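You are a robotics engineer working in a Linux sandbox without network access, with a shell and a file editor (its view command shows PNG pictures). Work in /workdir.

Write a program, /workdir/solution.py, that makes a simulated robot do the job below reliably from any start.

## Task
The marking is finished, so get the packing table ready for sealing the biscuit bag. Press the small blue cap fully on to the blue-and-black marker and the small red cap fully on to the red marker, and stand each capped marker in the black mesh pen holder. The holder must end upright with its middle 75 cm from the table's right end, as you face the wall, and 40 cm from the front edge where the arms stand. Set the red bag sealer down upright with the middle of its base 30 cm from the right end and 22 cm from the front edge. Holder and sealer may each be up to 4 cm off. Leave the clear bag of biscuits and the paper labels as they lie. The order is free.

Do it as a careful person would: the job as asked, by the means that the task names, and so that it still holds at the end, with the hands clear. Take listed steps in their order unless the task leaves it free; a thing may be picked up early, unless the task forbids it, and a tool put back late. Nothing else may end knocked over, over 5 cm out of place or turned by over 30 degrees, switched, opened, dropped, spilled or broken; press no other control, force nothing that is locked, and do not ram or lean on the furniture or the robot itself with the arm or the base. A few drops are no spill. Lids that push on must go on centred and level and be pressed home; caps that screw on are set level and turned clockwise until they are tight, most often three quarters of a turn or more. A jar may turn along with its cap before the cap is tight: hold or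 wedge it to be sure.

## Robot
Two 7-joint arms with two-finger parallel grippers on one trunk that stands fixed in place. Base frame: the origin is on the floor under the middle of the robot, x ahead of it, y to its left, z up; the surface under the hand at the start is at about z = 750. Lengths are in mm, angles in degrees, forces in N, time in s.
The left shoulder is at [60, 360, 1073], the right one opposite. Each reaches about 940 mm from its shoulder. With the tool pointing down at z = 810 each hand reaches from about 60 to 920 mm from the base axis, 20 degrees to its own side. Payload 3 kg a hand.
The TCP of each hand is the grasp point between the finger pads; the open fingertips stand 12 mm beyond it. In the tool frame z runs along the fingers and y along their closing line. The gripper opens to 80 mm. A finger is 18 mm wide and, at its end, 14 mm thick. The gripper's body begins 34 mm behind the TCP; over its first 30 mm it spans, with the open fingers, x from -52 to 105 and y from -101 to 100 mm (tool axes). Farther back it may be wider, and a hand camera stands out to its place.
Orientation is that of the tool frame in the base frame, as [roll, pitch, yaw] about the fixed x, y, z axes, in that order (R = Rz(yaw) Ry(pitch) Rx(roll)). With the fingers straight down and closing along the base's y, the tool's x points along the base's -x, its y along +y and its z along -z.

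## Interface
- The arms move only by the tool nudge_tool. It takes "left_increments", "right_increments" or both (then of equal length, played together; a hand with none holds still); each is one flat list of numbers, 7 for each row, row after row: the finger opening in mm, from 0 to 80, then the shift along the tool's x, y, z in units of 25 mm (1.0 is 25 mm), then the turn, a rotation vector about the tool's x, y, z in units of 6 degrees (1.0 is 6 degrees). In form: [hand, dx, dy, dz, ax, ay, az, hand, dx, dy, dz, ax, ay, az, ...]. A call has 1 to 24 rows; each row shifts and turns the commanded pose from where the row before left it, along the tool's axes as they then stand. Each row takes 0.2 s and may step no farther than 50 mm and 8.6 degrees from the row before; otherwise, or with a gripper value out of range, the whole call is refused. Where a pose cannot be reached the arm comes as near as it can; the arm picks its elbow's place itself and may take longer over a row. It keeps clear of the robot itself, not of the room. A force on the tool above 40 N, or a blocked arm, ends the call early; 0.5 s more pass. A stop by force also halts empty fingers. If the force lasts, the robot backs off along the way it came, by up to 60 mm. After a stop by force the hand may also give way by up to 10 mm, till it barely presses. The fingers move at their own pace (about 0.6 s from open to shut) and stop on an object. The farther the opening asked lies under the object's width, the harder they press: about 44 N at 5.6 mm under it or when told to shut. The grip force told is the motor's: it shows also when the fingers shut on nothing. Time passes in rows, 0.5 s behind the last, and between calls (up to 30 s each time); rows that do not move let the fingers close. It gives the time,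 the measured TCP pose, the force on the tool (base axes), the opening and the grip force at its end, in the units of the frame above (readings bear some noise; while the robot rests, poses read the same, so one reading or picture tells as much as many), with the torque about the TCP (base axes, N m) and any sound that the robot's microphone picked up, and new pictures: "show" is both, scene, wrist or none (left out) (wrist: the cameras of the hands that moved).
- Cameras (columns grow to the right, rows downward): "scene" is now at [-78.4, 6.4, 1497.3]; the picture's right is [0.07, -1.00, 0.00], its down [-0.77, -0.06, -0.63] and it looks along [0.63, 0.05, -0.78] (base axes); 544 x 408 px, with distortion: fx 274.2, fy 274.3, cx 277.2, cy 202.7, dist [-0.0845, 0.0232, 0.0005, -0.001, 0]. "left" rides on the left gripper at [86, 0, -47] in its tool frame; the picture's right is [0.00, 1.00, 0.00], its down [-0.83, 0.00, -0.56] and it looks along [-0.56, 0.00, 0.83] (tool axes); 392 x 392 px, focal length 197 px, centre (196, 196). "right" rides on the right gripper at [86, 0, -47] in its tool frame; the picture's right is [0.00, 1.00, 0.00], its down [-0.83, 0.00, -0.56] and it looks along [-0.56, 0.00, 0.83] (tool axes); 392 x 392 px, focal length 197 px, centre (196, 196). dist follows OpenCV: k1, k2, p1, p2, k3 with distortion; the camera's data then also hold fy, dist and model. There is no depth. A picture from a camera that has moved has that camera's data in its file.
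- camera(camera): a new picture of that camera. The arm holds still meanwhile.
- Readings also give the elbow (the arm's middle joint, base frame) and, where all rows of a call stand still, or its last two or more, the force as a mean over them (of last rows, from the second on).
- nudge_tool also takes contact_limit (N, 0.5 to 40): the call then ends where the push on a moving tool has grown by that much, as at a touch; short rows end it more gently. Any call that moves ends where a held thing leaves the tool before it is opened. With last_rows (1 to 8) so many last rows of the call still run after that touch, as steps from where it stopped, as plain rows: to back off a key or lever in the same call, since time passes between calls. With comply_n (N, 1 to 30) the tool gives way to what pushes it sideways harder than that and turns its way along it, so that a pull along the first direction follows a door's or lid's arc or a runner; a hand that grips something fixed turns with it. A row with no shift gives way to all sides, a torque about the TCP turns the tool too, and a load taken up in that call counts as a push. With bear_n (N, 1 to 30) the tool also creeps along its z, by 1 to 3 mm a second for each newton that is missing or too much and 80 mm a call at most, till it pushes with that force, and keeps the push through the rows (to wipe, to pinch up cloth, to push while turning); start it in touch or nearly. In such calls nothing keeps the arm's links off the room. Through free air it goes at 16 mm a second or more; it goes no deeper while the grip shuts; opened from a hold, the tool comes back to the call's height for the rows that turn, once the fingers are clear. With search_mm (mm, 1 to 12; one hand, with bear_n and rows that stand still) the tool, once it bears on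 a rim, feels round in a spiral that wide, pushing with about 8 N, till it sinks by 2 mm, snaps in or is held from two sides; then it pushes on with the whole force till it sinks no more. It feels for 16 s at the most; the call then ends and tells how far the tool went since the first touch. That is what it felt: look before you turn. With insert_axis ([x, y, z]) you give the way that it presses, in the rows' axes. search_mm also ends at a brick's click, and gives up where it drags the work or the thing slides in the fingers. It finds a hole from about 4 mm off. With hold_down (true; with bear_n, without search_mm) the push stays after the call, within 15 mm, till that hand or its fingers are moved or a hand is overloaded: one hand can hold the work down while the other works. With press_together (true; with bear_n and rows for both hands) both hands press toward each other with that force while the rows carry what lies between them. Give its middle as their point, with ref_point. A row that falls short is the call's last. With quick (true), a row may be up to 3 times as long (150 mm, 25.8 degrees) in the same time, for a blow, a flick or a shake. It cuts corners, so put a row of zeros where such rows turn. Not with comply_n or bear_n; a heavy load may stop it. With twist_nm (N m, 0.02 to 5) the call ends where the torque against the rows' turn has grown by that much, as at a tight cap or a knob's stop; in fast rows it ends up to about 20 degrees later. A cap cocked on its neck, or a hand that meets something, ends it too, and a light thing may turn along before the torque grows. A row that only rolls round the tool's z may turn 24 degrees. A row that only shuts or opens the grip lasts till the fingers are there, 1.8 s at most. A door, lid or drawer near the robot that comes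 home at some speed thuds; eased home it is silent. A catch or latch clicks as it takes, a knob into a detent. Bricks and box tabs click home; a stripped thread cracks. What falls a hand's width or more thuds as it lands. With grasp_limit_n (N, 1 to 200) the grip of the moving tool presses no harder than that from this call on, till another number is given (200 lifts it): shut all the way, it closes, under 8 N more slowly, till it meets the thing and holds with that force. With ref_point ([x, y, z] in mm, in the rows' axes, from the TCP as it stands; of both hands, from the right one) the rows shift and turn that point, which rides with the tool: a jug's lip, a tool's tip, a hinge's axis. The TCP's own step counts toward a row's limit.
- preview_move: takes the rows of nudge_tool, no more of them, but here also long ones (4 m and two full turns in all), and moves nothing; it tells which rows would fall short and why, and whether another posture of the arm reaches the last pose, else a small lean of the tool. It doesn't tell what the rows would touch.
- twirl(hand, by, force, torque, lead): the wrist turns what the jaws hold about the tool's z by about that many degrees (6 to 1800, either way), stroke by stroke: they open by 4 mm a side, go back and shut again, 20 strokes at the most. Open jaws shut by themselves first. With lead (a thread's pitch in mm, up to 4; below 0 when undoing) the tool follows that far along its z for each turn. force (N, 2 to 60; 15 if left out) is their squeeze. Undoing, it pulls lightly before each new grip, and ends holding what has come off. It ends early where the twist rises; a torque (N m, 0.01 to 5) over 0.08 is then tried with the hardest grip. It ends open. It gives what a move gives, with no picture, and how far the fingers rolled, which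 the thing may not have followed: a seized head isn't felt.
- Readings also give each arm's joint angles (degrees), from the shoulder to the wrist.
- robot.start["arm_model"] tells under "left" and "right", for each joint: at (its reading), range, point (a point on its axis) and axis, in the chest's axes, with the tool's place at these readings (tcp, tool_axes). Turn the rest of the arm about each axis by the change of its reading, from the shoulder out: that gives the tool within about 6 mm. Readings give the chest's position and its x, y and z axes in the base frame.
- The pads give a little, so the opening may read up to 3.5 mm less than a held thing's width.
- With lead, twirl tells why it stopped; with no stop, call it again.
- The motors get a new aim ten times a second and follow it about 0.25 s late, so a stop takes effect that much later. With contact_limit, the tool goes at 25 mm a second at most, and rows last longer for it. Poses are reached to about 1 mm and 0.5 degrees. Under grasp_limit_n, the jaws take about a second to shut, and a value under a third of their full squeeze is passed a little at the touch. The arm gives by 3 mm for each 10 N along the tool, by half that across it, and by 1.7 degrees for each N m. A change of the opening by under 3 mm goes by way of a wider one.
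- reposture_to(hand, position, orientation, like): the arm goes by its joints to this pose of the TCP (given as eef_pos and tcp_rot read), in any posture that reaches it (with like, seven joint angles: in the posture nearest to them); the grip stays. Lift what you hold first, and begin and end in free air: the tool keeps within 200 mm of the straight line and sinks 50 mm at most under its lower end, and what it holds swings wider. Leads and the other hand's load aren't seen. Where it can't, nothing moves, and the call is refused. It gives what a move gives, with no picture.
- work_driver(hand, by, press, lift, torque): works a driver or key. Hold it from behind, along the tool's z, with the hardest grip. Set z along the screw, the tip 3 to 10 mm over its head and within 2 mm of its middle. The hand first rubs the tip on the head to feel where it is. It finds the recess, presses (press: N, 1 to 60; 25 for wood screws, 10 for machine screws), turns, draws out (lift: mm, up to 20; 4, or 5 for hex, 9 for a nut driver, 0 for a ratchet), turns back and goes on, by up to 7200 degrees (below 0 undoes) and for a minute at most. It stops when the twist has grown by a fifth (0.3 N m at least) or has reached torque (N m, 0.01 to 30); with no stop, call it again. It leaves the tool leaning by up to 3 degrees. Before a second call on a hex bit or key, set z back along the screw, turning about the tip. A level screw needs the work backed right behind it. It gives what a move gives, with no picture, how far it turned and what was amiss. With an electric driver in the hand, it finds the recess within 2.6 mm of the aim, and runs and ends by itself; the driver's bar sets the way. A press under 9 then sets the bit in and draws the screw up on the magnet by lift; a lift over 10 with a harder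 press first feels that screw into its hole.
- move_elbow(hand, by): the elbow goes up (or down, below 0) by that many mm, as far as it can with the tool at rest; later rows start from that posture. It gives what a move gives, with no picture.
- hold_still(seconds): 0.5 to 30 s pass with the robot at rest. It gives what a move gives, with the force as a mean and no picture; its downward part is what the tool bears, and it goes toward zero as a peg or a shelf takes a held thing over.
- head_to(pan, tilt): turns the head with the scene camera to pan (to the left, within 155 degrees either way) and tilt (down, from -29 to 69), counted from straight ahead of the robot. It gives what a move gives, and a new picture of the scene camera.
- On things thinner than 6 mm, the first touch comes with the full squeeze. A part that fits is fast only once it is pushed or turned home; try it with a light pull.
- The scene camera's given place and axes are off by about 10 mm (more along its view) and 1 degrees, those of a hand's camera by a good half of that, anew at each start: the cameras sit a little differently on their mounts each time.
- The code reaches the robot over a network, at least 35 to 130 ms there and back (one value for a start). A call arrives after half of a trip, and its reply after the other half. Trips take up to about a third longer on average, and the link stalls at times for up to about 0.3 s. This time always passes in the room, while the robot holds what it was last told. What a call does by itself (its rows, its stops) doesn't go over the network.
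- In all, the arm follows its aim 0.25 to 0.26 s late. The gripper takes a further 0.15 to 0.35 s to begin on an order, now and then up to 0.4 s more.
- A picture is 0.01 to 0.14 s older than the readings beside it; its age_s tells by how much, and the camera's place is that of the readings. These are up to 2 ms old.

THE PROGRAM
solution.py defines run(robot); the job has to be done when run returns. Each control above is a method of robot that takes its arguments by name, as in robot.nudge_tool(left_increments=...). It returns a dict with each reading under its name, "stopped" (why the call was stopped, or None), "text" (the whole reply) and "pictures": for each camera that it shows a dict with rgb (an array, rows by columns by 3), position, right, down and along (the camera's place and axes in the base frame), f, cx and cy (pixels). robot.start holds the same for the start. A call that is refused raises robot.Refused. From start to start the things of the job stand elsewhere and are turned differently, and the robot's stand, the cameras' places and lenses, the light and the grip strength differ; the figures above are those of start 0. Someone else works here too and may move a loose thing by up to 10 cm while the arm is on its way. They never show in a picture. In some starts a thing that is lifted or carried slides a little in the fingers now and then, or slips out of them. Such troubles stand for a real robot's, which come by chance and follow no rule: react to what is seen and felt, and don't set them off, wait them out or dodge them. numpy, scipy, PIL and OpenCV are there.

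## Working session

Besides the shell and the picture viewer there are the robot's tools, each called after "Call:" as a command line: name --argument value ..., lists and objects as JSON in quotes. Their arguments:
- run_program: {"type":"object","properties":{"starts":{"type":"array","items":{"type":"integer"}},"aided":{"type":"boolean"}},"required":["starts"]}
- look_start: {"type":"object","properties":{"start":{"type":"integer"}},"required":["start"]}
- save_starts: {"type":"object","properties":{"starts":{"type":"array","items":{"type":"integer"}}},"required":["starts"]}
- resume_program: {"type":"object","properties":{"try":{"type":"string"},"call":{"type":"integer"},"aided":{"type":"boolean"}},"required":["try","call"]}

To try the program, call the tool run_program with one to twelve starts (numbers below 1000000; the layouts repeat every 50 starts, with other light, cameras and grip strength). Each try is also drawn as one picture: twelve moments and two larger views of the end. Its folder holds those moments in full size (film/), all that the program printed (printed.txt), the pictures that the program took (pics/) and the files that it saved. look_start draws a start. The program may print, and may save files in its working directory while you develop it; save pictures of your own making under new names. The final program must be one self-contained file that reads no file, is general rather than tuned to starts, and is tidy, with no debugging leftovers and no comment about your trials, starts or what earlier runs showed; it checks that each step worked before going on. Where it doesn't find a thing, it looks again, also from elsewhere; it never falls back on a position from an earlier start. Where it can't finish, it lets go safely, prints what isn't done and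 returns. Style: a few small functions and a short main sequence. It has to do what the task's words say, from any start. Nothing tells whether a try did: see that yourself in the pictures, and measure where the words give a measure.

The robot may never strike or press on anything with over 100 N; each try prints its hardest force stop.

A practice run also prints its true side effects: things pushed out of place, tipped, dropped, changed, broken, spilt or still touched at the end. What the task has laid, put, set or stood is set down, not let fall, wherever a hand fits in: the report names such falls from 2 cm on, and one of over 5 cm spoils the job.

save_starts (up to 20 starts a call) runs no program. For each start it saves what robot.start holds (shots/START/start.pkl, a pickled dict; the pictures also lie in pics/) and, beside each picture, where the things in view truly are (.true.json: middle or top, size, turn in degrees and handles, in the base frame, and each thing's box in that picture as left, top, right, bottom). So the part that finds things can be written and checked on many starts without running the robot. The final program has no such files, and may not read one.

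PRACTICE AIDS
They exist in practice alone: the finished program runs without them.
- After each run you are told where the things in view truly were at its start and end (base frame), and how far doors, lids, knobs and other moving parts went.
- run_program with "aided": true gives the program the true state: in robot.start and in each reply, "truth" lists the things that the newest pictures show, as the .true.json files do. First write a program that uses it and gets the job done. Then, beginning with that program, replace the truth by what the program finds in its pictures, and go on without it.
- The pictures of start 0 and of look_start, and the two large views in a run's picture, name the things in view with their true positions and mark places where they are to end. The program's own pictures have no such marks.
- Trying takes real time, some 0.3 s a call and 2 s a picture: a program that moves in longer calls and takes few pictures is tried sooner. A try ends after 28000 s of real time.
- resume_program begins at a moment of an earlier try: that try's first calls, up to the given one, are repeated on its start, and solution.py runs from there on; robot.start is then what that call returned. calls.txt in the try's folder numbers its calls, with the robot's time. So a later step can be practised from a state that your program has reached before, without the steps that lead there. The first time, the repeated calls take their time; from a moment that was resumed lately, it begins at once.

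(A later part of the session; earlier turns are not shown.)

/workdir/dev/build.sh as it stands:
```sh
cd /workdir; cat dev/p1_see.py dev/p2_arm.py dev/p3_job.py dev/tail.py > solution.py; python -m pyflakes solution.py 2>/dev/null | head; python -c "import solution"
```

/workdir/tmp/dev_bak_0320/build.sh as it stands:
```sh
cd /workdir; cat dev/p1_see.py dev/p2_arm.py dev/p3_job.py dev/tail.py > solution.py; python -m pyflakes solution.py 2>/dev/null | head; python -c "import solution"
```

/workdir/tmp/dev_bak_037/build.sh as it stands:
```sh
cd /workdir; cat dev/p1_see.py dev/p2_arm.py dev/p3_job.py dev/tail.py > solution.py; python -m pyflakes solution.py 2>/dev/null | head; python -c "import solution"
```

Call:
run_program --starts '[0,3,5,7]' --aided true

```text
start 0: the program ran to its end; ended at 365 s after 247 calls; force stops 0; side effects: none; picture: runs/042_start0/film.png
truly, at the start (base frame, mm): mesh pen holder middle [735.0, 239.0, 796.0], turned -12.0 degrees; packing table top [740.0, 100.0, 750.0], turned -90.0 degrees; blue marker pen middle [455.0, 180.0, 755.0], turned -90.0 degrees; red marker pen middle [585.0, -150.0, 755.0], turned -90.0 degrees; bag sealer middle [777.0, -222.0, 789.0], turned 92.0 degrees; sealer arm middle [780.0, -292.0, 919.0], turned to 0.1 degrees (shut 0.0, open 70.0); blue marker cap middle [650.0, 200.0, 763.0], turned -90.0 degrees; sticky label middle [619.0, 287.0, 752.0], turned -59.0 degrees; backing paper middle [619.0, 287.0, 750.0], turned -59.0 degrees; pillow biscuit middle [590.0, 66.0, 767.0], turned 23.0 degrees; chocolate tart middle [604.0, 68.0, 756.0], turned -72.0 degrees; pillow biscuit middle [559.0, 71.0, 755.0], turned -69.0 degrees; pillow biscuit middle [577.0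, 65.0, 755.0], turned 16.0 degrees; pillow biscuit middle [584.0, 44.0, 765.0], turned 32.0 degrees; pillow biscuit middle [582.0, 50.0, 755.0], turned 27.0 degrees; pillow biscuit middle [637.0, 54.0, 755.0], turned -52.0 degrees
truly, at the end (base frame, mm): mesh pen holder middle [800.0, 181.0, 796.0], turned -12.0 degrees; packing table top [740.0, 100.0, 750.0], turned -90.0 degrees; blue marker pen middle [779.0, 215.0, 818.0], turned -151.0 degrees; red marker pen middle [767.0, 160.0, 818.0], turned -7.0 degrees; bag sealer middle [619.0, -257.0, 789.0], turned 92.0 degrees; sealer arm middle [622.0, -327.0, 919.0], turned to 0.2 degrees (shut 0.0, open 70.0); sealer timer dial middle [613.0, -129.0, 780.0], turned to 77.1 degrees (shut 0.0, open 270.0); sticky label middle [619.0, 287.0, 752.0], turned -59.0 degrees; blue marker cap middle [770.0, 226.0, 872.0], turned -66.0 degrees; red marker cap middle [754.0, 153.0, 872.0], turned -67.0 degrees; pillow biscuit middle [559.0, 71.0, 755.0], turned -69.0 degrees; pillow biscuit middle [590.0, 66.0, 767.0], turned 23.0 degrees; pillow biscuit middle [577.0, 65.0, 755.0], turned 16.0 degrees; chocolate tart middle [604.0, 68.0, 756.0], turned -72.0 degrees; pillow biscuit middle [584.0, 44.0, 765.0], turned 32.0 degrees; pillow biscuit middle [582.0, 50.0, 755.0], turned 27.0 degrees
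truly, parts that move: sealer arm turns from 0 (shut) to 70 (open) degrees: 0.1 at the start, -0 to 0.2 on the way, 0.2 at the end; sealer timer dial turns from 0 (shut) to 270 (open) degrees: 77.1 at the start, 77.1 to 77.1 on the way, 77.1 at the end; sealer switch pin slides from 0 (shut) to 5 (open) mm: -0 at the start, -0 to -0 on the way, -0 at the end
56 FAULT half left 4
gap 1.7768701749892912 []
56 SLID ('left', 'red cap') [-1.   0.   5.1] -> [-0.8  0.5 43.6] w 0.2 z 904 down [0.  0.7 0.7] 47
56 SETBACK the red cap slipped out of the fingers do>do>cap_marker>press_cap_on>move>play
86 SLID ('left', 'red cap') [-0.8  0.5 43.6] -> [-0.2  0.   8.1] w 9.5 z 911 down [-0.   0.7  0.7] 44
The table is ready.
calls 184 pics 38 cpu 32

start 3: the program ran to its end; ended at 373 s after 256 calls; force stops 0; side effects: none; picture: runs/042_start3/film.png
truly, at the start (base frame, mm): mesh pen holder middle [699.0, 282.0, 796.0], turned 34.0 degrees; packing table top [690.0, 50.0, 750.0], turned -90.0 degrees; blue marker pen middle [405.0, 130.0, 755.0], turned -90.0 degrees; red marker pen middle [535.0, -200.0, 755.0], turned -90.0 degrees; bag sealer middle [720.0, -243.0, 789.0], turned -120.0 degrees; sealer arm middle [755.0, -182.0, 919.0], turned to 0.1 degrees (shut 0.0, open 70.0); red marker cap middle [570.0, -150.0, 763.0], turned -90.0 degrees; blue marker cap middle [600.0, 150.0, 763.0], turned -90.0 degrees; sticky label middle [570.0, 237.0, 752.0], turned -59.0 degrees; backing paper middle [570.0, 237.0, 750.0], turned -59.0 degrees; chocolate tart middle [560.0, -32.0, 766.0], turned -33.0 degrees; pillow biscuit middle [544.0, -56.0, 755.0], turned -102.0 degrees; pillow biscuit middle [534.0, -6.0, 765.0], turned 32.0 degrees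; pillow biscuit middle [534.0, -17.0, 755.0], turned -3.0 degrees; pillow biscuit middle [540.0, 16.0, 767.0], turned 23.0 degrees; pillow biscuit middle [554.0, -10.0, 755.0], turned 20.0 degrees
truly, at the end (base frame, mm): mesh pen holder middle [748.0, 136.0, 796.0], turned 34.0 degrees; packing table top [690.0, 50.0, 750.0], turned -90.0 degrees; blue marker pen middle [756.0, 174.0, 818.0], turned 174.0 degrees; red marker pen middle [711.0, 143.0, 818.0], turned -67.0 degrees; bag sealer middle [569.0, -312.0, 789.0], turned -121.0 degrees; sealer arm middle [605.0, -251.0, 920.0], turned to -0.0 degrees (shut 0.0, open 70.0); red marker cap middle [695.0, 145.0, 871.0], turned -94.0 degrees; sticky label middle [570.0, 237.0, 752.0], turned -59.0 degrees; blue marker cap middle [758.0, 188.0, 872.0], turned -75.0 degrees; sealer timer dial middle [504.0, -422.0, 780.0], turned to 77.1 degrees (shut 0.0, open 270.0); pillow biscuit middle [540.0, 16.0, 767.0], turned 23.0 degrees; pillow biscuit middle [509.0, 21.0, 755.0], turned -69.0 degrees; pillow biscuit middle [544.0, -56.0, 755.0], turned -102.0 degrees; chocolate tart middle [560.0, -32.0, 766.0], turned -33.0 degrees; pillow biscuit middle [527.0, 15.0, 755.0], turned 16.0 degrees; chocolate tart middle [554.0, 18.0, 756.0], turned -72.0 degrees
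truly, parts that move: sealer arm turns from 0 (shut) to 70 (open) degrees: 0.1 at the start, -0 to 0.1 on the way, -0 at the end; sealer timer dial turns from 0 (shut) to 270 (open) degrees: 77.1 at the start, 77.1 to 77.1 on the way, 77.1 at the end; sealer switch pin slides from 0 (shut) to 5 (open) mm: -0 at the start, -0 to -0 on the way, -0 at the end
57 FAULT half right 4
gap 0.3599058857873132 []
57 SLID ('right', 'red marker') [0.2 0.  7.8] -> [19.8  0.2 62.7] w 0.0 z 867 down [0.7 0.  0.7] 30
57 SETBACK the red marker slipped out of the fingers do>do>cap_marker>press_cap_on>move>play
82 SLID ('right', 'red marker') [19.8  0.2 62.7] -> [1.2 0.5 6.7] w 8.7 z 784 down [-0. -0.  1.] 91
182 SLID ('right', 'sealer') [ 40.   -1.1 217.1] -> [ 27.7   0.1 219. ] w 37.0 z 1029 down [-0. -0.  1.] 3
The table is ready.
calls 194 pics 39 cpu 30

start 5: the program ran to its end; ended at 356 s after 230 calls; force stops 0; side effects: none; picture: runs/042_start5/film.png
truly, at the start (base frame, mm): mesh pen holder middle [707.0, 379.0, 796.0], turned 123.0 degrees; packing table top [690.0, 100.0, 750.0], turned -90.0 degrees; blue marker pen middle [405.0, 180.0, 755.0], turned -90.0 degrees; red marker pen middle [535.0, -150.0, 755.0], turned -90.0 degrees; bag sealer middle [796.0, -241.0, 789.0], turned -15.0 degrees; sealer arm middle [728.0, -222.0, 919.0], turned to 0.1 degrees (shut 0.0, open 70.0); red marker cap middle [570.0, -100.0, 763.0], turned -90.0 degrees; sticky label middle [569.0, 287.0, 752.0], turned -59.0 degrees; backing paper middle [569.0, 287.0, 750.0], turned -59.0 degrees; chocolate tart middle [560.0, 18.0, 766.0], turned -33.0 degrees; pillow biscuit middle [544.0, -6.0, 755.0], turned -102.0 degrees; blue marker cap middle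 [600.0, 200.0, 763.0], turned -90.0 degrees; pillow biscuit middle [549.0, 14.0, 755.0], turned -68.0 degrees; pillow biscuit middle [564.0, 27.0, 755.0], turned 17.0 degrees; pillow biscuit middle [584.0, 30.0, 755.0], turned -60.0 degrees; pillow biscuit middle [534.0, 44.0, 765.0], turned 32.0 degrees
truly, at the end (base frame, mm): mesh pen holder middle [748.0, 186.0, 796.0], turned 123.0 degrees; packing table top [690.0, 100.0, 750.0], turned -90.0 degrees; blue marker pen middle [740.0, 148.0, 818.0], turned 166.0 degrees; red marker pen middle [757.0, 224.0, 818.0], turned 6.0 degrees; bag sealer middle [569.0, -266.0, 791.0], turned -17.0 degrees; sealer arm middle [500.0, -248.0, 920.0], turned to -0.0 degrees (shut 0.0, open 70.0); sealer timer dial middle [691.0, -304.0, 783.0], turned to 77.1 degrees (shut 0.0, open 270.0); sticky label middle [569.0, 287.0, 752.0], turned -59.0 degrees; red marker cap middle [758.0, 239.0, 872.0], turned -38.0 degrees; blue marker cap middle [736.0, 134.0, 872.0], turned -80.0 degrees; pillow biscuit middle [540.0, 66.0, 767.0], turned 23.0 degrees; pillow biscuit middle [509.0, 71.0, 755.0], turned -69.0 degrees; pillow biscuit middle [527.0, 65.0, 755.0], turned 16.0 degrees; chocolate tart middle [554.0, 68.0, 756.0], turned -72.0 degrees; pillow biscuit middle [534.0, 44.0, 765.0], turned 32.0 degrees; pillow biscuit middle [532.0, 50.0, 755.0], turned 27.0 degrees
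truly, parts that move: sealer arm turns from 0 (shut) to 70 (open) degrees: 0.1 at the start, -0 to 2 on the way, -0 at the end; sealer timer dial turns from 0 (shut) to 270 (open) degrees: 77.1 at the start, 77.1 to 77.1 on the way, 77.1 at the end
48 FAULT half left 13
gap 1.211924754565814 ['heard: snap']
48 SLID ('left', 'red cap') [0.5 0.  5.8] -> [-0.6 -0.5 42.7] w 0.1 z 899 down [0.  0.7 0.7] 46
48 SETBACK the red cap slipped out of the fingers do>do>cap_marker>press_cap_on>move>play
78 SLID ('left', 'red cap') [-0.6 -0.5 42.7] -> [ 0.4  0.6 11.2] w 9.2 z 908 down [0.  0.7 0.7] 44
78 ['heard: pop']
86 hold red cap d [-0.4  4.2] 0.0 0.95 53 err [-0.4 -0.5 -1.2]
159 SLID ('right', 'sealer') [-39.5   0.9 216.4] -> [-30.5   0.  218.4] w 37.1 z 1027 down [-0.  0.  1.] 3
The table is ready.
calls 172 pics 38 cpu 37

start 7: the program ran to its end; ended at 403 s after 251 calls; force stops 0; side effects: none; picture: runs/042_start7/film.png
truly, at the start (base frame, mm): mesh pen holder middle [679.0, 261.0, 796.0], turned -138.0 degrees; packing table top [690.0, 50.0, 750.0], turned -90.0 degrees; blue marker pen middle [405.0, 130.0, 755.0], turned -90.0 degrees; red marker pen middle [535.0, -200.0, 755.0], turned -90.0 degrees; bag sealer middle [763.0, -283.0, 789.0], turned -65.0 degrees; sealer arm middle [733.0, -219.0, 920.0], turned to 0.1 degrees (shut 0.0, open 70.0); blue marker cap middle [600.0, 150.0, 763.0], turned -90.0 degrees; sticky label middle [569.0, 237.0, 752.0], turned -59.0 degrees; red marker cap middle [570.0, -150.0, 763.0], turned -90.0 degrees; pillow biscuit middle [540.0, 16.0, 767.0], turned 23.0 degrees; chocolate tart middle [554.0, 18.0, 756.0], turned -72.0 degrees; pillow biscuit middle [509.0, 21.0, 755.0], turned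 -69.0 degrees; pillow biscuit middle [527.0, 15.0, 755.0], turned 16.0 degrees; pillow biscuit middle [534.0, -6.0, 765.0], turned 32.0 degrees; pillow biscuit middle [532.0, 0.0, 755.0], turned 27.0 degrees; pillow biscuit middle [587.0, 4.0, 755.0], turned -52.0 degrees
truly, at the end (base frame, mm): mesh pen holder middle [749.0, 134.0, 796.0], turned -138.0 degrees; packing table top [690.0, 50.0, 750.0], turned -90.0 degrees; blue marker pen middle [751.0, 173.0, 818.0], turned -165.0 degrees; red marker pen middle [711.0, 136.0, 818.0], turned -58.0 degrees; bag sealer middle [570.0, -320.0, 789.0], turned -65.0 degrees; sealer arm middle [540.0, -256.0, 920.0], turned to 0.1 degrees (shut 0.0, open 70.0); red marker cap middle [695.0, 137.0, 872.0], turned -101.0 degrees; sticky label middle [569.0, 237.0, 752.0], turned -59.0 degrees; blue marker cap middle [753.0, 187.0, 872.0], turned -69.0 degrees; pillow biscuit middle [540.0, 16.0, 767.0], turned 23.0 degrees; pillow biscuit middle [509.0, 21.0, 755.0], turned -69.0 degrees; pillow biscuit middle [544.0, -56.0, 755.0], turned -102.0 degrees; chocolate tart middle [560.0, -32.0, 766.0], turned -33.0 degrees; pillow biscuit middle [527.0, 15.0, 755.0], turned 16.0 degrees; chocolate tart middle [554.0, 18.0, 756.0], turned -72.0 degrees
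truly, parts that move: sealer arm turns from 0 (shut) to 70 (open) degrees: 0.1 at the start, 0 to 0.1 on the way, 0.1 at the end; sealer timer dial turns from 0 (shut) to 270 (open) degrees: 77.1 at the start, 77.1 to 77.1 on the way, 77.1 at the end
56 FAULT half right 13
gap -0.83575467145549 ['heard: snap']
56 SLID ('right', 'red marker') [0.1 0.  7.9] -> [ 1.1  2.2 46.5] w 0.2 z 867 down [0.7 0.  0.7] 45
56 SETBACK the red marker slipped out of the fingers do>do>cap_marker>press_cap_on>move>play
64 ['heard: thud']
84 SLID ('right', 'red marker') [ 1.1  2.2 46.5] -> [-17.    0.5   7.6] w 9.4 z 786 down [-0.  0.  1.] 90
91 SLID ('left', 'red cap') [-0.4  0.   6.3] -> [-3.2  0.5  7.8] w 9.9 z 910 down [0.  0.7 0.7] 45
91 ['heard: pop']
The table is ready.
calls 191 pics 38 cpu 31
```

```bash
cd /workdir && sh dev/build.sh && rm -rf tmp/dev_bak_042 && mkdir tmp/dev_bak_042 && cp dev/p?_*.py dev/tail.py tmp/dev_bak_042/
```

```text
(no output)
```

Call:
run_program --starts '[140,141,142,143,144,145,146,147,148,149]'

```text
start 140: the program ran to its end; ended at 832 s after 316 calls; force stops 0; side effects: none; picture: runs/043_start140/film.png
truly, at the start (base frame, mm): mesh pen holder middle [661.0, 257.0, 796.0], turned 71.0 degrees; packing table top [690.0, 0.0, 750.0], turned -90.0 degrees; blue marker pen middle [405.0, 80.0, 755.0], turned -90.0 degrees; red marker pen middle [535.0, -250.0, 755.0], turned -90.0 degrees; bag sealer middle [780.0, -207.0, 789.0], turned -13.0 degrees; sealer arm middle [712.0, -191.0, 919.0], turned to 0.1 degrees (shut 0.0, open 70.0); red marker cap middle [570.0, -200.0, 763.0], turned -90.0 degrees; pillow biscuit middle [544.0, -106.0, 755.0], turned -102.0 degrees; chocolate tart middle [560.0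, -82.0, 766.0], turned -33.0 degrees; pillow biscuit middle [549.0, -86.0, 755.0], turned -68.0 degrees; pillow biscuit middle [534.0, -56.0, 765.0], turned 32.0 degrees; pillow biscuit middle [534.0, -67.0, 755.0], turned -3.0 degrees; pillow biscuit middle [584.0, -70.0, 755.0], turned -60.0 degrees; pillow biscuit middle [554.0, -60.0, 755.0], turned 20.0 degrees; pillow biscuit middle [540.0, -34.0, 767.0], turned 23.0 degrees; pillow biscuit middle [572.0, -55.0, 755.0], turned -2.0 degrees
truly, at the end (base frame, mm): mesh pen holder middle [751.0, 85.0, 796.0], turned 71.0 degrees; packing table top [690.0, 0.0, 750.0], turned -90.0 degrees; blue marker pen middle [787.0, 103.0, 818.0], turned 102.0 degrees; red marker pen middle [717.0, 68.0, 818.0], turned -37.0 degrees; bag sealer middle [576.0, -365.0, 789.0], turned -30.0 degrees; sealer arm middle [515.0, -330.0, 920.0], turned to -0.0 degrees (shut 0.0, open 70.0); sticky label middle [570.0, 187.0, 752.0], turned -59.0 degrees; red marker cap middle [703.0, 62.0, 872.0], turned -103.0 degrees; pillow biscuit middle [546.0, -105.0, 755.0], turned -101.0 degrees; chocolate tart middle [559.0, -77.0, 766.0], turned -34.0 degrees; pillow biscuit middle [576.0, -93.0, 755.0], turned -4.0 degrees; pillow biscuit middle [547.0, -85.0, 755.0], turned -71.0 degrees; pillow biscuit middle [584.0, -67.0, 755.0], turned -59.0 degrees; pillow biscuit middle [533.0, -55.0, 765.0], turned 35.0 degrees; pillow biscuit middle [534.0, -66.0, 755.0], turned 0.0 degrees; pillow biscuit middle [571.0, -52.0, 755.0], turned -1.0 degrees
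truly, parts that move: sealer arm turns from 0 (shut) to 70 (open) degrees: 0.1 at the start, 0 to 1.1 on the way, -0 at the end; sealer switch pin slides from 0 (shut) to 5 (open) mm: -0 at the start, -0 to -0 on the way, -0 at the end
92 SETBACK the left arm fell short do>do>cap_marker>meet>reach>settle
147 SETBACK the sealer is not where it was do>do>cap_marker>fetch>make_handy>make_room>carry>sight
237 SETBACK the holder is not where it was do>do>stand_marker>sight
The table is ready.
calls 316 pics 53 cpu 109

start 141: the program ran to its end; ended at 271 s after 147 calls; force stops 0; side effects: none; picture: runs/043_start141/film.png
truly, at the start (base frame, mm): mesh pen holder middle [664.0, 332.0, 796.0], turned -75.0 degrees; packing table top [690.0, 50.0, 750.0], turned -90.0 degrees; blue marker pen middle [405.0, 130.0, 755.0], turned -90.0 degrees; red marker pen middle [535.0, -200.0, 755.0], turned -90.0 degrees; bag sealer middle [784.0, -282.0, 789.0], turned -30.0 degrees; sealer arm middle [723.0, -247.0, 919.0], turned to 0.1 degrees (shut 0.0, open 70.0); red marker cap middle [570.0, -150.0, 763.0], turned -89.0 degrees; pillow biscuit middle [544.0, -56.0, 755.0], turned -102.0 degrees; chocolate tart middle [560.0, -32.0, 766.0], turned -33.0 degrees; pillow biscuit middle [549.0, -36.0, 755.0], turned -68.0 degrees; pillow biscuit middle [534.0, -6.0, 765.0], turned 32.0 degrees; pillow biscuit middle [534.0, -17.0, 755.0], turned -3.0 degrees; pillow biscuit middle [584.0, -20.0, 755.0], turned -60.0 degrees; pillow biscuit middle [554.0, -10.0, 755.0], turned 20.0 degrees; pillow biscuit middle [540.0, 16.0, 767.0], turned 23.0 degrees; pillow biscuit middle [532.0, 0.0, 755.0], turned 27.0 degrees
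truly, at the end (base frame, mm): mesh pen holder middle [752.0, 133.0, 796.0], turned -74.0 degrees; packing table top [690.0, 50.0, 750.0], turned -90.0 degrees; blue marker pen middle [734.0, 99.0, 818.0], turned 155.0 degrees; red marker pen middle [718.0, 152.0, 818.0], turned -3.0 degrees; bag sealer middle [564.0, -315.0, 789.0], turned -30.0 degrees; sealer arm middle [503.0, -280.0, 920.0], turned to -0.0 degrees (shut 0.0, open 70.0); red marker cap middle [706.0, 159.0, 872.0], turned -50.0 degrees; sticky label middle [569.0, 237.0, 752.0], turned -59.0 degrees; blue marker cap middle [726.0, 87.0, 872.0], turned -96.0 degrees; pillow biscuit middle [540.0, 16.0, 767.0], turned 23.0 degrees; pillow biscuit middle [509.0, 21.0, 755.0], turned -69.0 degrees; pillow biscuit middle [544.0, -56.0, 755.0], turned -102.0 degrees; chocolate tart middle [560.0, -32.0, 766.0], turned -33.0 degrees; pillow biscuit middle [527.0, 15.0, 755.0], turned 16.0 degrees; chocolate tart middle [554.0, 18.0, 756.0], turned -72.0 degrees; pillow biscuit middle [534.0, -6.0, 765.0], turned 32.0 degrees
truly, parts that move: sealer arm turns from 0 (shut) to 70 (open) degrees: 0.1 at the start, -0 to 0.1 on the way, -0 at the end
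The table is ready.
calls 147 pics 30 cpu 23

start 142: the program ran to its end; ended at 268 s after 146 calls; force stops 0; side effects: none; picture: runs/043_start142/film.png
truly, at the start (base frame, mm): mesh pen holder middle [733.0, 230.0, 796.0], turned 76.0 degrees; packing table top [740.0, 100.0, 750.0], turned -90.0 degrees; blue marker pen middle [455.0, 180.0, 755.0], turned -90.0 degrees; red marker pen middle [585.0, -150.0, 755.0], turned -90.0 degrees; bag sealer middle [746.0, -287.0, 789.0], turned -125.0 degrees; sealer arm middle [786.0, -229.0, 919.0], turned to 0.1 degrees (shut 0.0, open 70.0); red marker cap middle [620.0, -100.0, 763.0], turned -90.0 degrees; sealer timer dial middle [673.0, -393.0, 780.0], turned to 77.1 degrees (shut 0.0, open 270.0); blue marker cap middle [650.0, 200.0, 763.0], turned -90.0 degrees; sticky label middle [620.0, 287.0, 752.0], turned -59.0 degrees; backing paper middle [620.0, 287.0, 750.0], turned -59.0 degrees; pillow biscuit middle [594.0, -6.0, 755.0], turned -102.0 degrees; chocolate tart middle [610.0, 18.0, 766.0], turned -33.0 degrees; pillow biscuit middle [590.0, 66.0, 767.0], turned 23.0 degrees; pillow biscuit middle [619.0, 11.0, 755.0], turned -11.0 degrees; pillow biscuit middle [599.0, 14.0, 755.0], turned -68.0 degrees
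truly, at the end (base frame, mm): mesh pen holder middle [799.0, 181.0, 796.0], turned 76.0 degrees; packing table top [740.0, 100.0, 750.0], turned -90.0 degrees; blue marker pen middle [766.0, 161.0, 818.0], turned 153.0 degrees; red marker pen middle [779.0, 215.0, 818.0], turned -2.0 degrees; bag sealer middle [614.0, -274.0, 789.0], turned -125.0 degrees; sealer arm middle [654.0, -216.0, 920.0], turned to 0.0 degrees (shut 0.0, open 70.0); sealer timer dial middle [541.0, -379.0, 780.0], turned to 77.1 degrees (shut 0.0, open 270.0); sticky label middle [620.0, 287.0, 752.0], turned -59.0 degrees; red marker cap middle [771.0, 227.0, 872.0], turned -46.0 degrees; blue marker cap middle [752.0, 154.0, 872.0], turned -76.0 degrees; pillow biscuit middle [559.0, 70.0, 755.0], turned -69.0 degrees; pillow biscuit middle [590.0, 66.0, 767.0], turned 23.0 degrees; pillow biscuit middle [577.0, 65.0, 755.0], turned 16.0 degrees; chocolate tart middle [604.0, 68.0, 756.0], turned -72.0 degrees; pillow biscuit middle [584.0, 44.0, 765.0], turned 32.0 degrees; pillow biscuit middle [584.0, 33.0, 755.0], turned -3.0 degrees
truly, parts that move: sealer arm turns from 0 (shut) to 70 (open) degrees: 0.1 at the start, -0 to 0.1 on the way, 0 at the end; sealer timer dial turns from 0 (shut) to 270 (open) degrees: 77.1 at the start, 77.1 to 77.1 on the way, 77.1 at the end; sealer switch pin slides from 0 (shut) to 5 (open) mm: -0 at the start, -0 to -0 on the way, -0 at the end
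The table is ready.
calls 146 pics 30 cpu 21

start 143: the program ran to its end; ended at 289 s after 156 calls; force stops 0; side effects: none; picture: runs/043_start143/film.png
truly, at the start (base frame, mm): mesh pen holder middle [675.0, 241.0, 796.0], turned 56.0 degrees; packing table top [690.0, 100.0, 750.0], turned -90.0 degrees; blue marker pen middle [405.0, 180.0, 755.0], turned -90.0 degrees; red marker pen middle [535.0, -150.0, 755.0], turned -90.0 degrees; bag sealer middle [760.0, -290.0, 789.0], turned -35.0 degrees; sealer arm middle [702.0, -250.0, 919.0], turned to 0.1 degrees (shut 0.0, open 70.0); blue marker cap middle [600.0, 200.0, 763.0], turned -90.0 degrees; sticky label middle [570.0, 287.0, 752.0], turned -59.0 degrees; backing paper middle [570.0, 287.0, 750.0], turned -59.0 degrees; red marker cap middle [570.0, -100.0, 763.0], turned -90.0 degrees; pillow biscuit middle [540.0, 66.0, 767.0], turned 23.0 degrees; chocolate tart middle [554.0, 68.0, 756.0], turned -72.0 degrees; pillow biscuit middle [587.0, 54.0, 755.0], turned -52.0 degrees; biscuit bag middle [607.0, 51.0, 755.0]; pillow biscuit middle [527.0, 65.0, 755.0], turned 16.0 degrees; pillow biscuit middle [509.0, 71.0, 755.0], turned -69.0 degrees
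truly, at the end (base frame, mm): mesh pen holder middle [750.0, 177.0, 796.0], turned 56.0 degrees; packing table top [690.0, 100.0, 750.0], turned -90.0 degrees; blue marker pen middle [742.0, 216.0, 818.0], turned 161.0 degrees; red marker pen middle [712.0, 170.0, 818.0], turned -25.0 degrees; bag sealer middle [577.0, -276.0, 789.0], turned -17.0 degrees; sealer arm middle [510.0, -255.0, 919.0], turned to 0.2 degrees (shut 0.0, open 70.0); red marker cap middle [696.0, 167.0, 872.0], turned -71.0 degrees; blue marker cap middle [740.0, 230.0, 872.0], turned -86.0 degrees; sticky label middle [570.0, 287.0, 752.0], turned -59.0 degrees; pillow biscuit middle [540.0, 66.0, 767.0], turned 23.0 degrees; pillow biscuit middle [509.0, 71.0, 755.0], turned -69.0 degrees; pillow biscuit middle [527.0, 65.0, 755.0], turned 16.0 degrees; chocolate tart middle [554.0, 68.0, 756.0], turned -72.0 degrees; pillow biscuit middle [534.0, 44.0, 765.0], turned 32.0 degrees; pillow biscuit middle [554.0, 40.0, 755.0], turned 20.0 degrees; pillow biscuit middle [587.0, 54.0, 755.0], turned -52.0 degrees
truly, parts that move: sealer arm turns from 0 (shut) to 70 (open) degrees: 0.1 at the start, 0 to 0.2 on the way, 0.2 at the end
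124 SETBACK the sealer is not where it was do>do>carry>pick>approach>sight
The table is ready.
calls 156 pics 35 cpu 25

start 144: the program ran to its end; ended at 258 s after 139 calls; force stops 0; side effects: none; picture: runs/043_start144/film.png
truly, at the start (base frame, mm): mesh pen holder middle [736.0, 202.0, 796.0], turned -125.0 degrees; packing table top [740.0, 50.0, 750.0], turned -90.0 degrees; blue marker pen middle [455.0, 130.0, 755.0], turned -90.0 degrees; red marker pen middle [585.0, -200.0, 755.0], turned -90.0 degrees; bag sealer middle [818.0, -234.0, 789.0], turned -23.0 degrees; sealer arm middle [753.0, -207.0, 919.0], turned to 0.1 degrees (shut 0.0, open 70.0); sticky label middle [619.0, 237.0, 752.0], turned -59.0 degrees; backing paper middle [619.0, 237.0, 750.0], turned -59.0 degrees; blue marker cap middle [650.0, 150.0, 763.0], turned -90.0 degrees; pillow biscuit middle [590.0, 16.0, 767.0], turned 23.0 degrees; chocolate tart middle [604.0, 18.0, 756.0], turned -72.0 degrees; pillow biscuit middle [559.0, 21.0, 755.0], turned -69.0 degrees; pillow biscuit middle [577.0, 15.0, 755.0], turned 16.0 degrees; pillow biscuit middle [584.0, -6.0, 765.0], turned 32.0 degrees; pillow biscuit middle [582.0, 0.0, 755.0], turned 27.0 degrees; pillow biscuit middle [637.0, 4.0, 755.0], turned -52.0 degrees
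truly, at the end (base frame, mm): mesh pen holder middle [798.0, 137.0, 796.0], turned -125.0 degrees; packing table top [740.0, 50.0, 750.0], turned -90.0 degrees; blue marker pen middle [791.0, 175.0, 818.0], turned 162.0 degrees; red marker pen middle [760.0, 130.0, 818.0], turned -20.0 degrees; bag sealer middle [613.0, -313.0, 789.0], turned -22.0 degrees; sealer arm middle [548.0, -286.0, 920.0], turned to -0.0 degrees (shut 0.0, open 70.0); sticky label middle [619.0, 237.0, 752.0], turned -59.0 degrees; red marker cap middle [744.0, 128.0, 871.0], turned -72.0 degrees; blue marker cap middle [789.0, 189.0, 872.0], turned -86.0 degrees; pillow biscuit middle [594.0, -56.0, 755.0], turned -102.0 degrees; chocolate tart middle [610.0, -32.0, 766.0], turned -33.0 degrees; pillow biscuit middle [559.0, 21.0, 755.0], turned -69.0 degrees; pillow biscuit middle [590.0, 16.0, 767.0], turned 23.0 degrees
truly, parts that move: sealer arm turns from 0 (shut) to 70 (open) degrees: 0.1 at the start, -0 to 0.3 on the way, -0 at the end
The table is ready.
calls 139 pics 30 cpu 20

start 145: the program ran to its end; ended at 373 s after 203 calls; force stops 0; side effects: none; picture: runs/043_start145/film.png
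truly, at the start (base frame, mm): mesh pen holder middle [632.0, 264.0, 796.0], turned -32.0 degrees; packing table top [640.0, 50.0, 750.0], turned -90.0 degrees; blue marker pen middle [355.0, 130.0, 755.0], turned -90.0 degrees; red marker pen middle [485.0, -200.0, 755.0], turned -90.0 degrees; bag sealer middle [750.0, -320.0, 789.0], turned 4.0 degrees; sealer arm middle [680.0, -325.0, 919.0], turned to 0.1 degrees (shut 0.0, open 70.0); sticky label middle [519.0, 237.0, 752.0], turned -59.0 degrees; backing paper middle [519.0, 237.0, 750.0], turned -59.0 degrees; blue marker cap middle [550.0, 150.0, 763.0], turned -90.0 degrees; pillow biscuit middle [490.0, 16.0, 767.0], turned 23.0 degrees; red marker cap middle [520.0, -150.0, 763.0], turned -90.0 degrees; chocolate tart middle [504.0, 18.0, 756.0], turned -72.0 degrees; pillow biscuit middle [459.0, 21.0, 755.0], turned -69.0 degrees; pillow biscuit middle [477.0, 15.0, 755.0], turned 16.0 degrees; pillow biscuit middle [484.0, -6.0, 765.0], turned 32.0 degrees; pillow biscuit middle [537.0, 4.0, 755.0], turned -52.0 degrees
truly, at the end (base frame, mm): mesh pen holder middle [699.0, 142.0, 796.0], turned -32.0 degrees; packing table top [640.0, 50.0, 750.0], turned -90.0 degrees; blue marker pen middle [692.0, 179.0, 818.0], turned 164.0 degrees; red marker pen middle [663.0, 133.0, 817.0], turned -10.0 degrees; bag sealer middle [523.0, -308.0, 789.0], turned 3.0 degrees; sealer arm middle [453.0, -312.0, 920.0], turned to 0.0 degrees (shut 0.0, open 70.0); blue marker cap middle [685.0, 194.0, 871.0], turned -86.0 degrees; sticky label middle [519.0, 237.0, 752.0], turned -59.0 degrees; sealer timer dial middle [651.0, -301.0, 780.0], turned to 77.1 degrees (shut 0.0, open 270.0); pillow biscuit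 middle [490.0, 16.0, 767.0], turned 23.0 degrees; pillow biscuit middle [459.0, 21.0, 755.0], turned -69.0 degrees; chocolate tart middle [504.0, 18.0, 756.0], turned -72.0 degrees; pillow biscuit middle [477.0, 15.0, 755.0], turned 16.0 degrees; pillow biscuit middle [484.0, -6.0, 765.0], turned 32.0 degrees
truly, parts that move: sealer arm turns from 0 (shut) to 70 (open) degrees: 0.1 at the start, -0 to 0.1 on the way, 0 at the end; sealer timer dial turns from 0 (shut) to 270 (open) degrees: 77.1 at the start, 77.1 to 77.1 on the way, 77.1 at the end
34 SETBACK the red marker was missed do>do>cap_marker>fetch>pick
58 SETBACK the red marker was missed do>do>cap_marker>fetch>pick
102 miss (0, 0) 19.7 F [0.9 0.3 0.1]
108 miss (0, 2) 22.8 F [ 0.3 -0.4 -0.2]
171 hold blue marker d [4.  0.7] -0.4 0.91 158
The table is ready.
calls 203 pics 40 cpu 43

start 146: the program ran to its end; ended at 276 s after 142 calls; force stops 0; side effects: none; picture: runs/043_start146/film.png
truly, at the start (base frame, mm): mesh pen holder middle [632.0, 205.0, 796.0], turned -79.0 degrees; packing table top [640.0, 50.0, 750.0], turned -90.0 degrees; blue marker pen middle [355.0, 130.0, 755.0], turned -90.0 degrees; red marker pen middle [485.0, -200.0, 755.0], turned -90.0 degrees; bag sealer middle [635.0, -259.0, 789.0], turned 107.0 degrees; sealer arm middle [656.0, -326.0, 919.0], turned to 0.1 degrees (shut 0.0, open 70.0); sealer timer dial middle [597.0, -137.0, 780.0], turned to 77.1 degrees (shut 0.0, open 270.0); sticky label middle [519.0, 237.0, 752.0], turned -59.0 degrees; backing paper middle [519.0, 237.0, 750.0], turned -59.0 degrees; blue marker cap middle [550.0, 150.0, 763.0], turned -90.0 degrees; red marker cap middle [520.0, -150.0, 763.0],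 turned -90.0 degrees; chocolate tart middle [510.0, -32.0, 766.0], turned -33.0 degrees; pillow biscuit middle [519.0, -39.0, 755.0], turned -11.0 degrees; pillow biscuit middle [494.0, -56.0, 755.0], turned -102.0 degrees; pillow biscuit middle [534.0, -20.0, 755.0], turned -60.0 degrees; pillow biscuit middle [499.0, -36.0, 755.0], turned -68.0 degrees
truly, at the end (base frame, mm): mesh pen holder middle [697.0, 134.0, 796.0], turned -78.0 degrees; packing table top [640.0, 50.0, 750.0], turned -90.0 degrees; blue marker pen middle [675.0, 102.0, 818.0], turned 144.0 degrees; red marker pen middle [665.0, 155.0, 818.0], turned -7.0 degrees; bag sealer middle [519.0, -324.0, 789.0], turned 108.0 degrees; sealer arm middle [540.0, -391.0, 920.0], turned to 0.0 degrees (shut 0.0, open 70.0); red marker cap middle [652.0, 164.0, 872.0], turned -54.0 degrees; sticky label middle [519.0, 237.0, 752.0], turned -59.0 degrees; sealer timer dial middle [480.0, -202.0, 780.0], turned to 77.1 degrees (shut 0.0, open 270.0); pillow biscuit middle [490.0, 16.0, 767.0], turned 23.0 degrees; pillow biscuit middle [459.0, 21.0, 755.0], turned -69.0 degrees; chocolate tart middle [504.0, 18.0, 756.0], turned -72.0 degrees; pillow biscuit middle [477.0, 15.0, 755.0], turned 16.0 degrees; pillow biscuit middle [484.0, -6.0, 765.0], turned 32.0 degrees; chocolate tart middle [510.0, -32.0, 766.0], turned -33.0 degrees
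truly, parts that move: sealer arm turns from 0 (shut) to 70 (open) degrees: 0.1 at the start, -0 to 0.1 on the way, 0 at the end; sealer timer dial turns from 0 (shut) to 270 (open) degrees: 77.1 at the start, 77.1 to 77.1 on the way, 77.1 at the end; sealer switch pin slides from 0 (shut) to 5 (open) mm: -0 at the start, -0 to -0 on the way, -0 at the end
56 press (0, 0) 0.3 False F [ 0.6 -0.5 -1.8]
The table is ready.
calls 142 pics 30 cpu 26

start 147: the program ran to its end; ended at 259 s after 140 calls; force stops 0; side effects: none; picture: runs/043_start147/film.png
truly, at the start (base frame, mm): mesh pen holder middle [679.0, 207.0, 796.0], turned 146.0 degrees; packing table top [690.0, 50.0, 750.0], turned -90.0 degrees; blue marker pen middle [405.0, 130.0, 755.0], turned -90.0 degrees; red marker pen middle [535.0, -200.0, 755.0], turned -90.0 degrees; bag sealer middle [644.0, -352.0, 789.0], turned 157.0 degrees; sealer timer dial middle [526.0, -303.0, 780.0], turned to 77.1 degrees (shut 0.0, open 270.0); sealer arm middle [709.0, -379.0, 919.0], turned to 0.1 degrees (shut 0.0, open 70.0); red marker cap middle [570.0, -150.0, 763.0], turned -90.0 degrees; blue marker cap middle [600.0, 150.0, 763.0], turned -90.0 degrees; pillow biscuit middle [544.0, -56.0, 755.0], turned -102.0 degrees; chocolate tart middle [560.0, -32.0, 766.0], turned -33.0 degrees; sticky label middle [570.0, 237.0, 752.0], turned -59.0 degrees; backing paper middle [570.0, 237.0, 750.0], turned -59.0 degrees; pillow biscuit middle [534.0, -6.0, 765.0], turned 32.0 degrees; pillow biscuit middle [534.0, -17.0, 755.0], turned -3.0 degrees; pillow biscuit middle [540.0, 16.0, 767.0], turned 23.0 degrees
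truly, at the end (base frame, mm): mesh pen holder middle [750.0, 130.0, 796.0], turned 147.0 degrees; packing table top [690.0, 50.0, 750.0], turned -90.0 degrees; blue marker pen middle [743.0, 168.0, 818.0], turned 166.0 degrees; red marker pen middle [713.0, 122.0, 818.0], turned -24.0 degrees; bag sealer middle [565.0, -317.0, 789.0], turned 157.0 degrees; sealer arm middle [630.0, -344.0, 920.0], turned to -0.0 degrees (shut 0.0, open 70.0); sticky label middle [570.0, 237.0, 752.0], turned -59.0 degrees; blue marker cap middle [739.0, 183.0, 872.0], turned -82.0 degrees; sealer timer dial middle [447.0, -266.0, 780.0], turned to 77.1 degrees (shut 0.0, open 270.0); pillow biscuit middle [544.0, -56.0, 755.0], turned -102.0 degrees; pillow biscuit middle [540.0, 16.0, 767.0], turned 23.0 degrees; chocolate tart middle [560.0, -32.0, 766.0], turned -33.0 degrees; pillow biscuit middle [509.0, 21.0, 755.0], turned -69.0 degrees; pillow biscuit middle [527.0, 15.0, 755.0], turned 16.0 degrees; chocolate tart middle [554.0, 18.0, 756.0], turned -72.0 degrees; pillow biscuit middle [584.0, -20.0, 755.0], turned -60.0 degrees
truly, parts that move: sealer timer dial turns from 0 (shut) to 270 (open) degrees: 77.1 at the start, 77.1 to 77.1 on the way, 77.1 at the end; sealer arm turns from 0 (shut) to 70 (open) degrees: 0.1 at the start, -0 to 0.1 on the way, -0 at the end; sealer switch pin slides from 0 (shut) to 5 (open) mm: -0 at the start, -0 to -0 on the way, -0 at the end
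The table is ready.
calls 140 pics 30 cpu 20

start 148: the program ran to its end; ended at 272 s after 132 calls; force stops 0; side effects: none; picture: runs/043_start148/film.png
truly, at the start (base frame, mm): mesh pen holder middle [623.0, 336.0, 796.0], turned -156.0 degrees; packing table top [640.0, 100.0, 750.0], turned -90.0 degrees; blue marker pen middle [355.0, 180.0, 755.0], turned -90.0 degrees; red marker pen middle [485.0, -150.0, 755.0], turned -90.0 degrees; bag sealer middle [646.0, -172.0, 789.0], turned 111.0 degrees; sealer arm middle [671.0, -238.0, 919.0], turned to 0.1 degrees (shut 0.0, open 70.0); red marker cap middle [520.0, -100.0, 763.0], turned -90.0 degrees; sealer timer dial middle [599.0, -53.0, 780.0], turned to 77.1 degrees (shut 0.0, open 270.0); pillow biscuit middle [494.0, -6.0, 755.0], turned -102.0 degrees; chocolate tart middle [510.0, 18.0, 766.0], turned -33.0 degrees; pillow biscuit middle [499.0, 14.0, 755.0], turned -68.0 degrees; pillow biscuit middle [534.0, 30.0, 755.0], turned -60.0 degrees; pillow biscuit middle [484.0, 44.0, 765.0], turned 32.0 degrees; pillow biscuit middle [484.0, 33.0, 755.0], turned -3.0 degrees; pillow biscuit middle [504.0, 40.0, 755.0], turned 20.0 degrees; pillow biscuit middle [522.0, 45.0, 755.0], turned -2.0 degrees
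truly, at the end (base frame, mm): mesh pen holder middle [700.0, 186.0, 796.0], turned -155.0 degrees; packing table top [640.0, 100.0, 750.0], turned -90.0 degrees; blue marker pen middle [665.0, 199.0, 818.0], turned -153.0 degrees; red marker pen middle [687.0, 149.0, 818.0], turned -22.0 degrees; bag sealer middle [516.0, -256.0, 789.0], turned 111.0 degrees; sealer arm middle [542.0, -321.0, 919.0], turned to 0.5 degrees (shut 0.0, open 70.0); blue marker cap middle [649.0, 204.0, 871.0], turned -62.0 degrees; red marker cap middle [682.0, 136.0, 872.0], turned -86.0 degrees; sticky label middle [520.0, 287.0, 752.0], turned -59.0 degrees; pillow biscuit middle [490.0, 66.0, 767.0], turned 23.0 degrees; sealer timer dial middle [470.0, -137.0, 780.0], turned to 77.1 degrees (shut 0.0, open 270.0); pillow biscuit middle [459.0, 71.0, 755.0], turned -69.0 degrees; chocolate tart middle [504.0, 68.0, 756.0], turned -72.0 degrees; pillow biscuit middle [477.0, 65.0, 755.0], turned 16.0 degrees; pillow biscuit middle [484.0, 44.0, 765.0], turned 32.0 degrees; pillow biscuit middle [482.0, 50.0, 755.0], turned 27.0 degrees
truly, parts that move: sealer arm turns from 0 (shut) to 70 (open) degrees: 0.1 at the start, -0 to 0.5 on the way, 0.5 at the end; sealer timer dial turns from 0 (shut) to 270 (open) degrees: 77.1 at the start, 77.1 to 77.1 on the way, 77.1 at the end; sealer switch pin slides from 0 (shut) to 5 (open) mm: -0 at the start, -0 to -0 on the way, -0 at the end
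The table is ready.
calls 132 pics 30 cpu 31

start 149: the program ran to its end; ended at 277 s after 149 calls; force stops 0; side effects: none; picture: runs/043_start149/film.png
truly, at the start (base frame, mm): mesh pen holder middle [704.0, 328.0, 796.0], turned -31.0 degrees; packing table top [690.0, 50.0, 750.0], turned -90.0 degrees; blue marker pen middle [405.0, 130.0, 755.0], turned -90.0 degrees; red marker pen middle [535.0, -200.0, 755.0], turned -90.0 degrees; bag sealer middle [828.0, -272.0, 789.0], turned -9.0 degrees; sealer arm middle [758.0, -262.0, 919.0], turned to 0.1 degrees (shut 0.0, open 70.0); red marker cap middle [570.0, -150.0, 763.0], turned -90.0 degrees; pillow biscuit middle [544.0, -56.0, 755.0], turned -102.0 degrees; chocolate tart middle [560.0, -32.0, 766.0], turned -33.0 degrees; pillow biscuit middle [549.0, -36.0, 755.0], turned -68.0 degrees; pillow biscuit middle [584.0, -20.0, 755.0], turned -60.0 degrees; pillow biscuit middle [534.0, -6.0, 765.0], turned 32.0 degrees; pillow biscuit middle [534.0, -17.0, 755.0], turned -3.0 degrees; sticky label middle [570.0, 237.0, 752.0], turned -59.0 degrees; backing paper middle [570.0, 237.0, 750.0], turned -59.0 degrees; pillow biscuit middle [554.0, -10.0, 755.0], turned 20.0 degrees
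truly, at the end (base frame, mm): mesh pen holder middle [749.0, 132.0, 796.0], turned -31.0 degrees; packing table top [690.0, 50.0, 750.0], turned -90.0 degrees; blue marker pen middle [739.0, 170.0, 818.0], turned 165.0 degrees; red marker pen middle [713.0, 124.0, 817.0], turned -15.0 degrees; bag sealer middle [575.0, -317.0, 789.0], turned -9.0 degrees; sealer arm middle [505.0, -306.0, 920.0], turned to 0.0 degrees (shut 0.0, open 70.0); blue marker cap middle [735.0, 184.0, 872.0], turned -84.0 degrees; red marker cap middle [696.0, 118.0, 870.0], turned -66.0 degrees; sticky label middle [570.0, 237.0, 752.0], turned -59.0 degrees; pillow biscuit middle [544.0, -56.0, 755.0], turned -102.0 degrees; pillow biscuit middle [540.0, 16.0, 767.0], turned 23.0 degrees; chocolate tart middle [560.0, -32.0, 766.0], turned -33.0 degrees; pillow biscuit middle [509.0, 21.0, 755.0], turned -69.0 degrees; pillow biscuit middle [527.0, 15.0, 755.0], turned 16.0 degrees; chocolate tart middle [554.0, 18.0, 756.0], turned -72.0 degrees
truly, parts that move: sealer arm turns from 0 (shut) to 70 (open) degrees: 0.1 at the start, -0 to 0.1 on the way, 0 at the end
The table is ready.
calls 149 pics 30 cpu 17
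```

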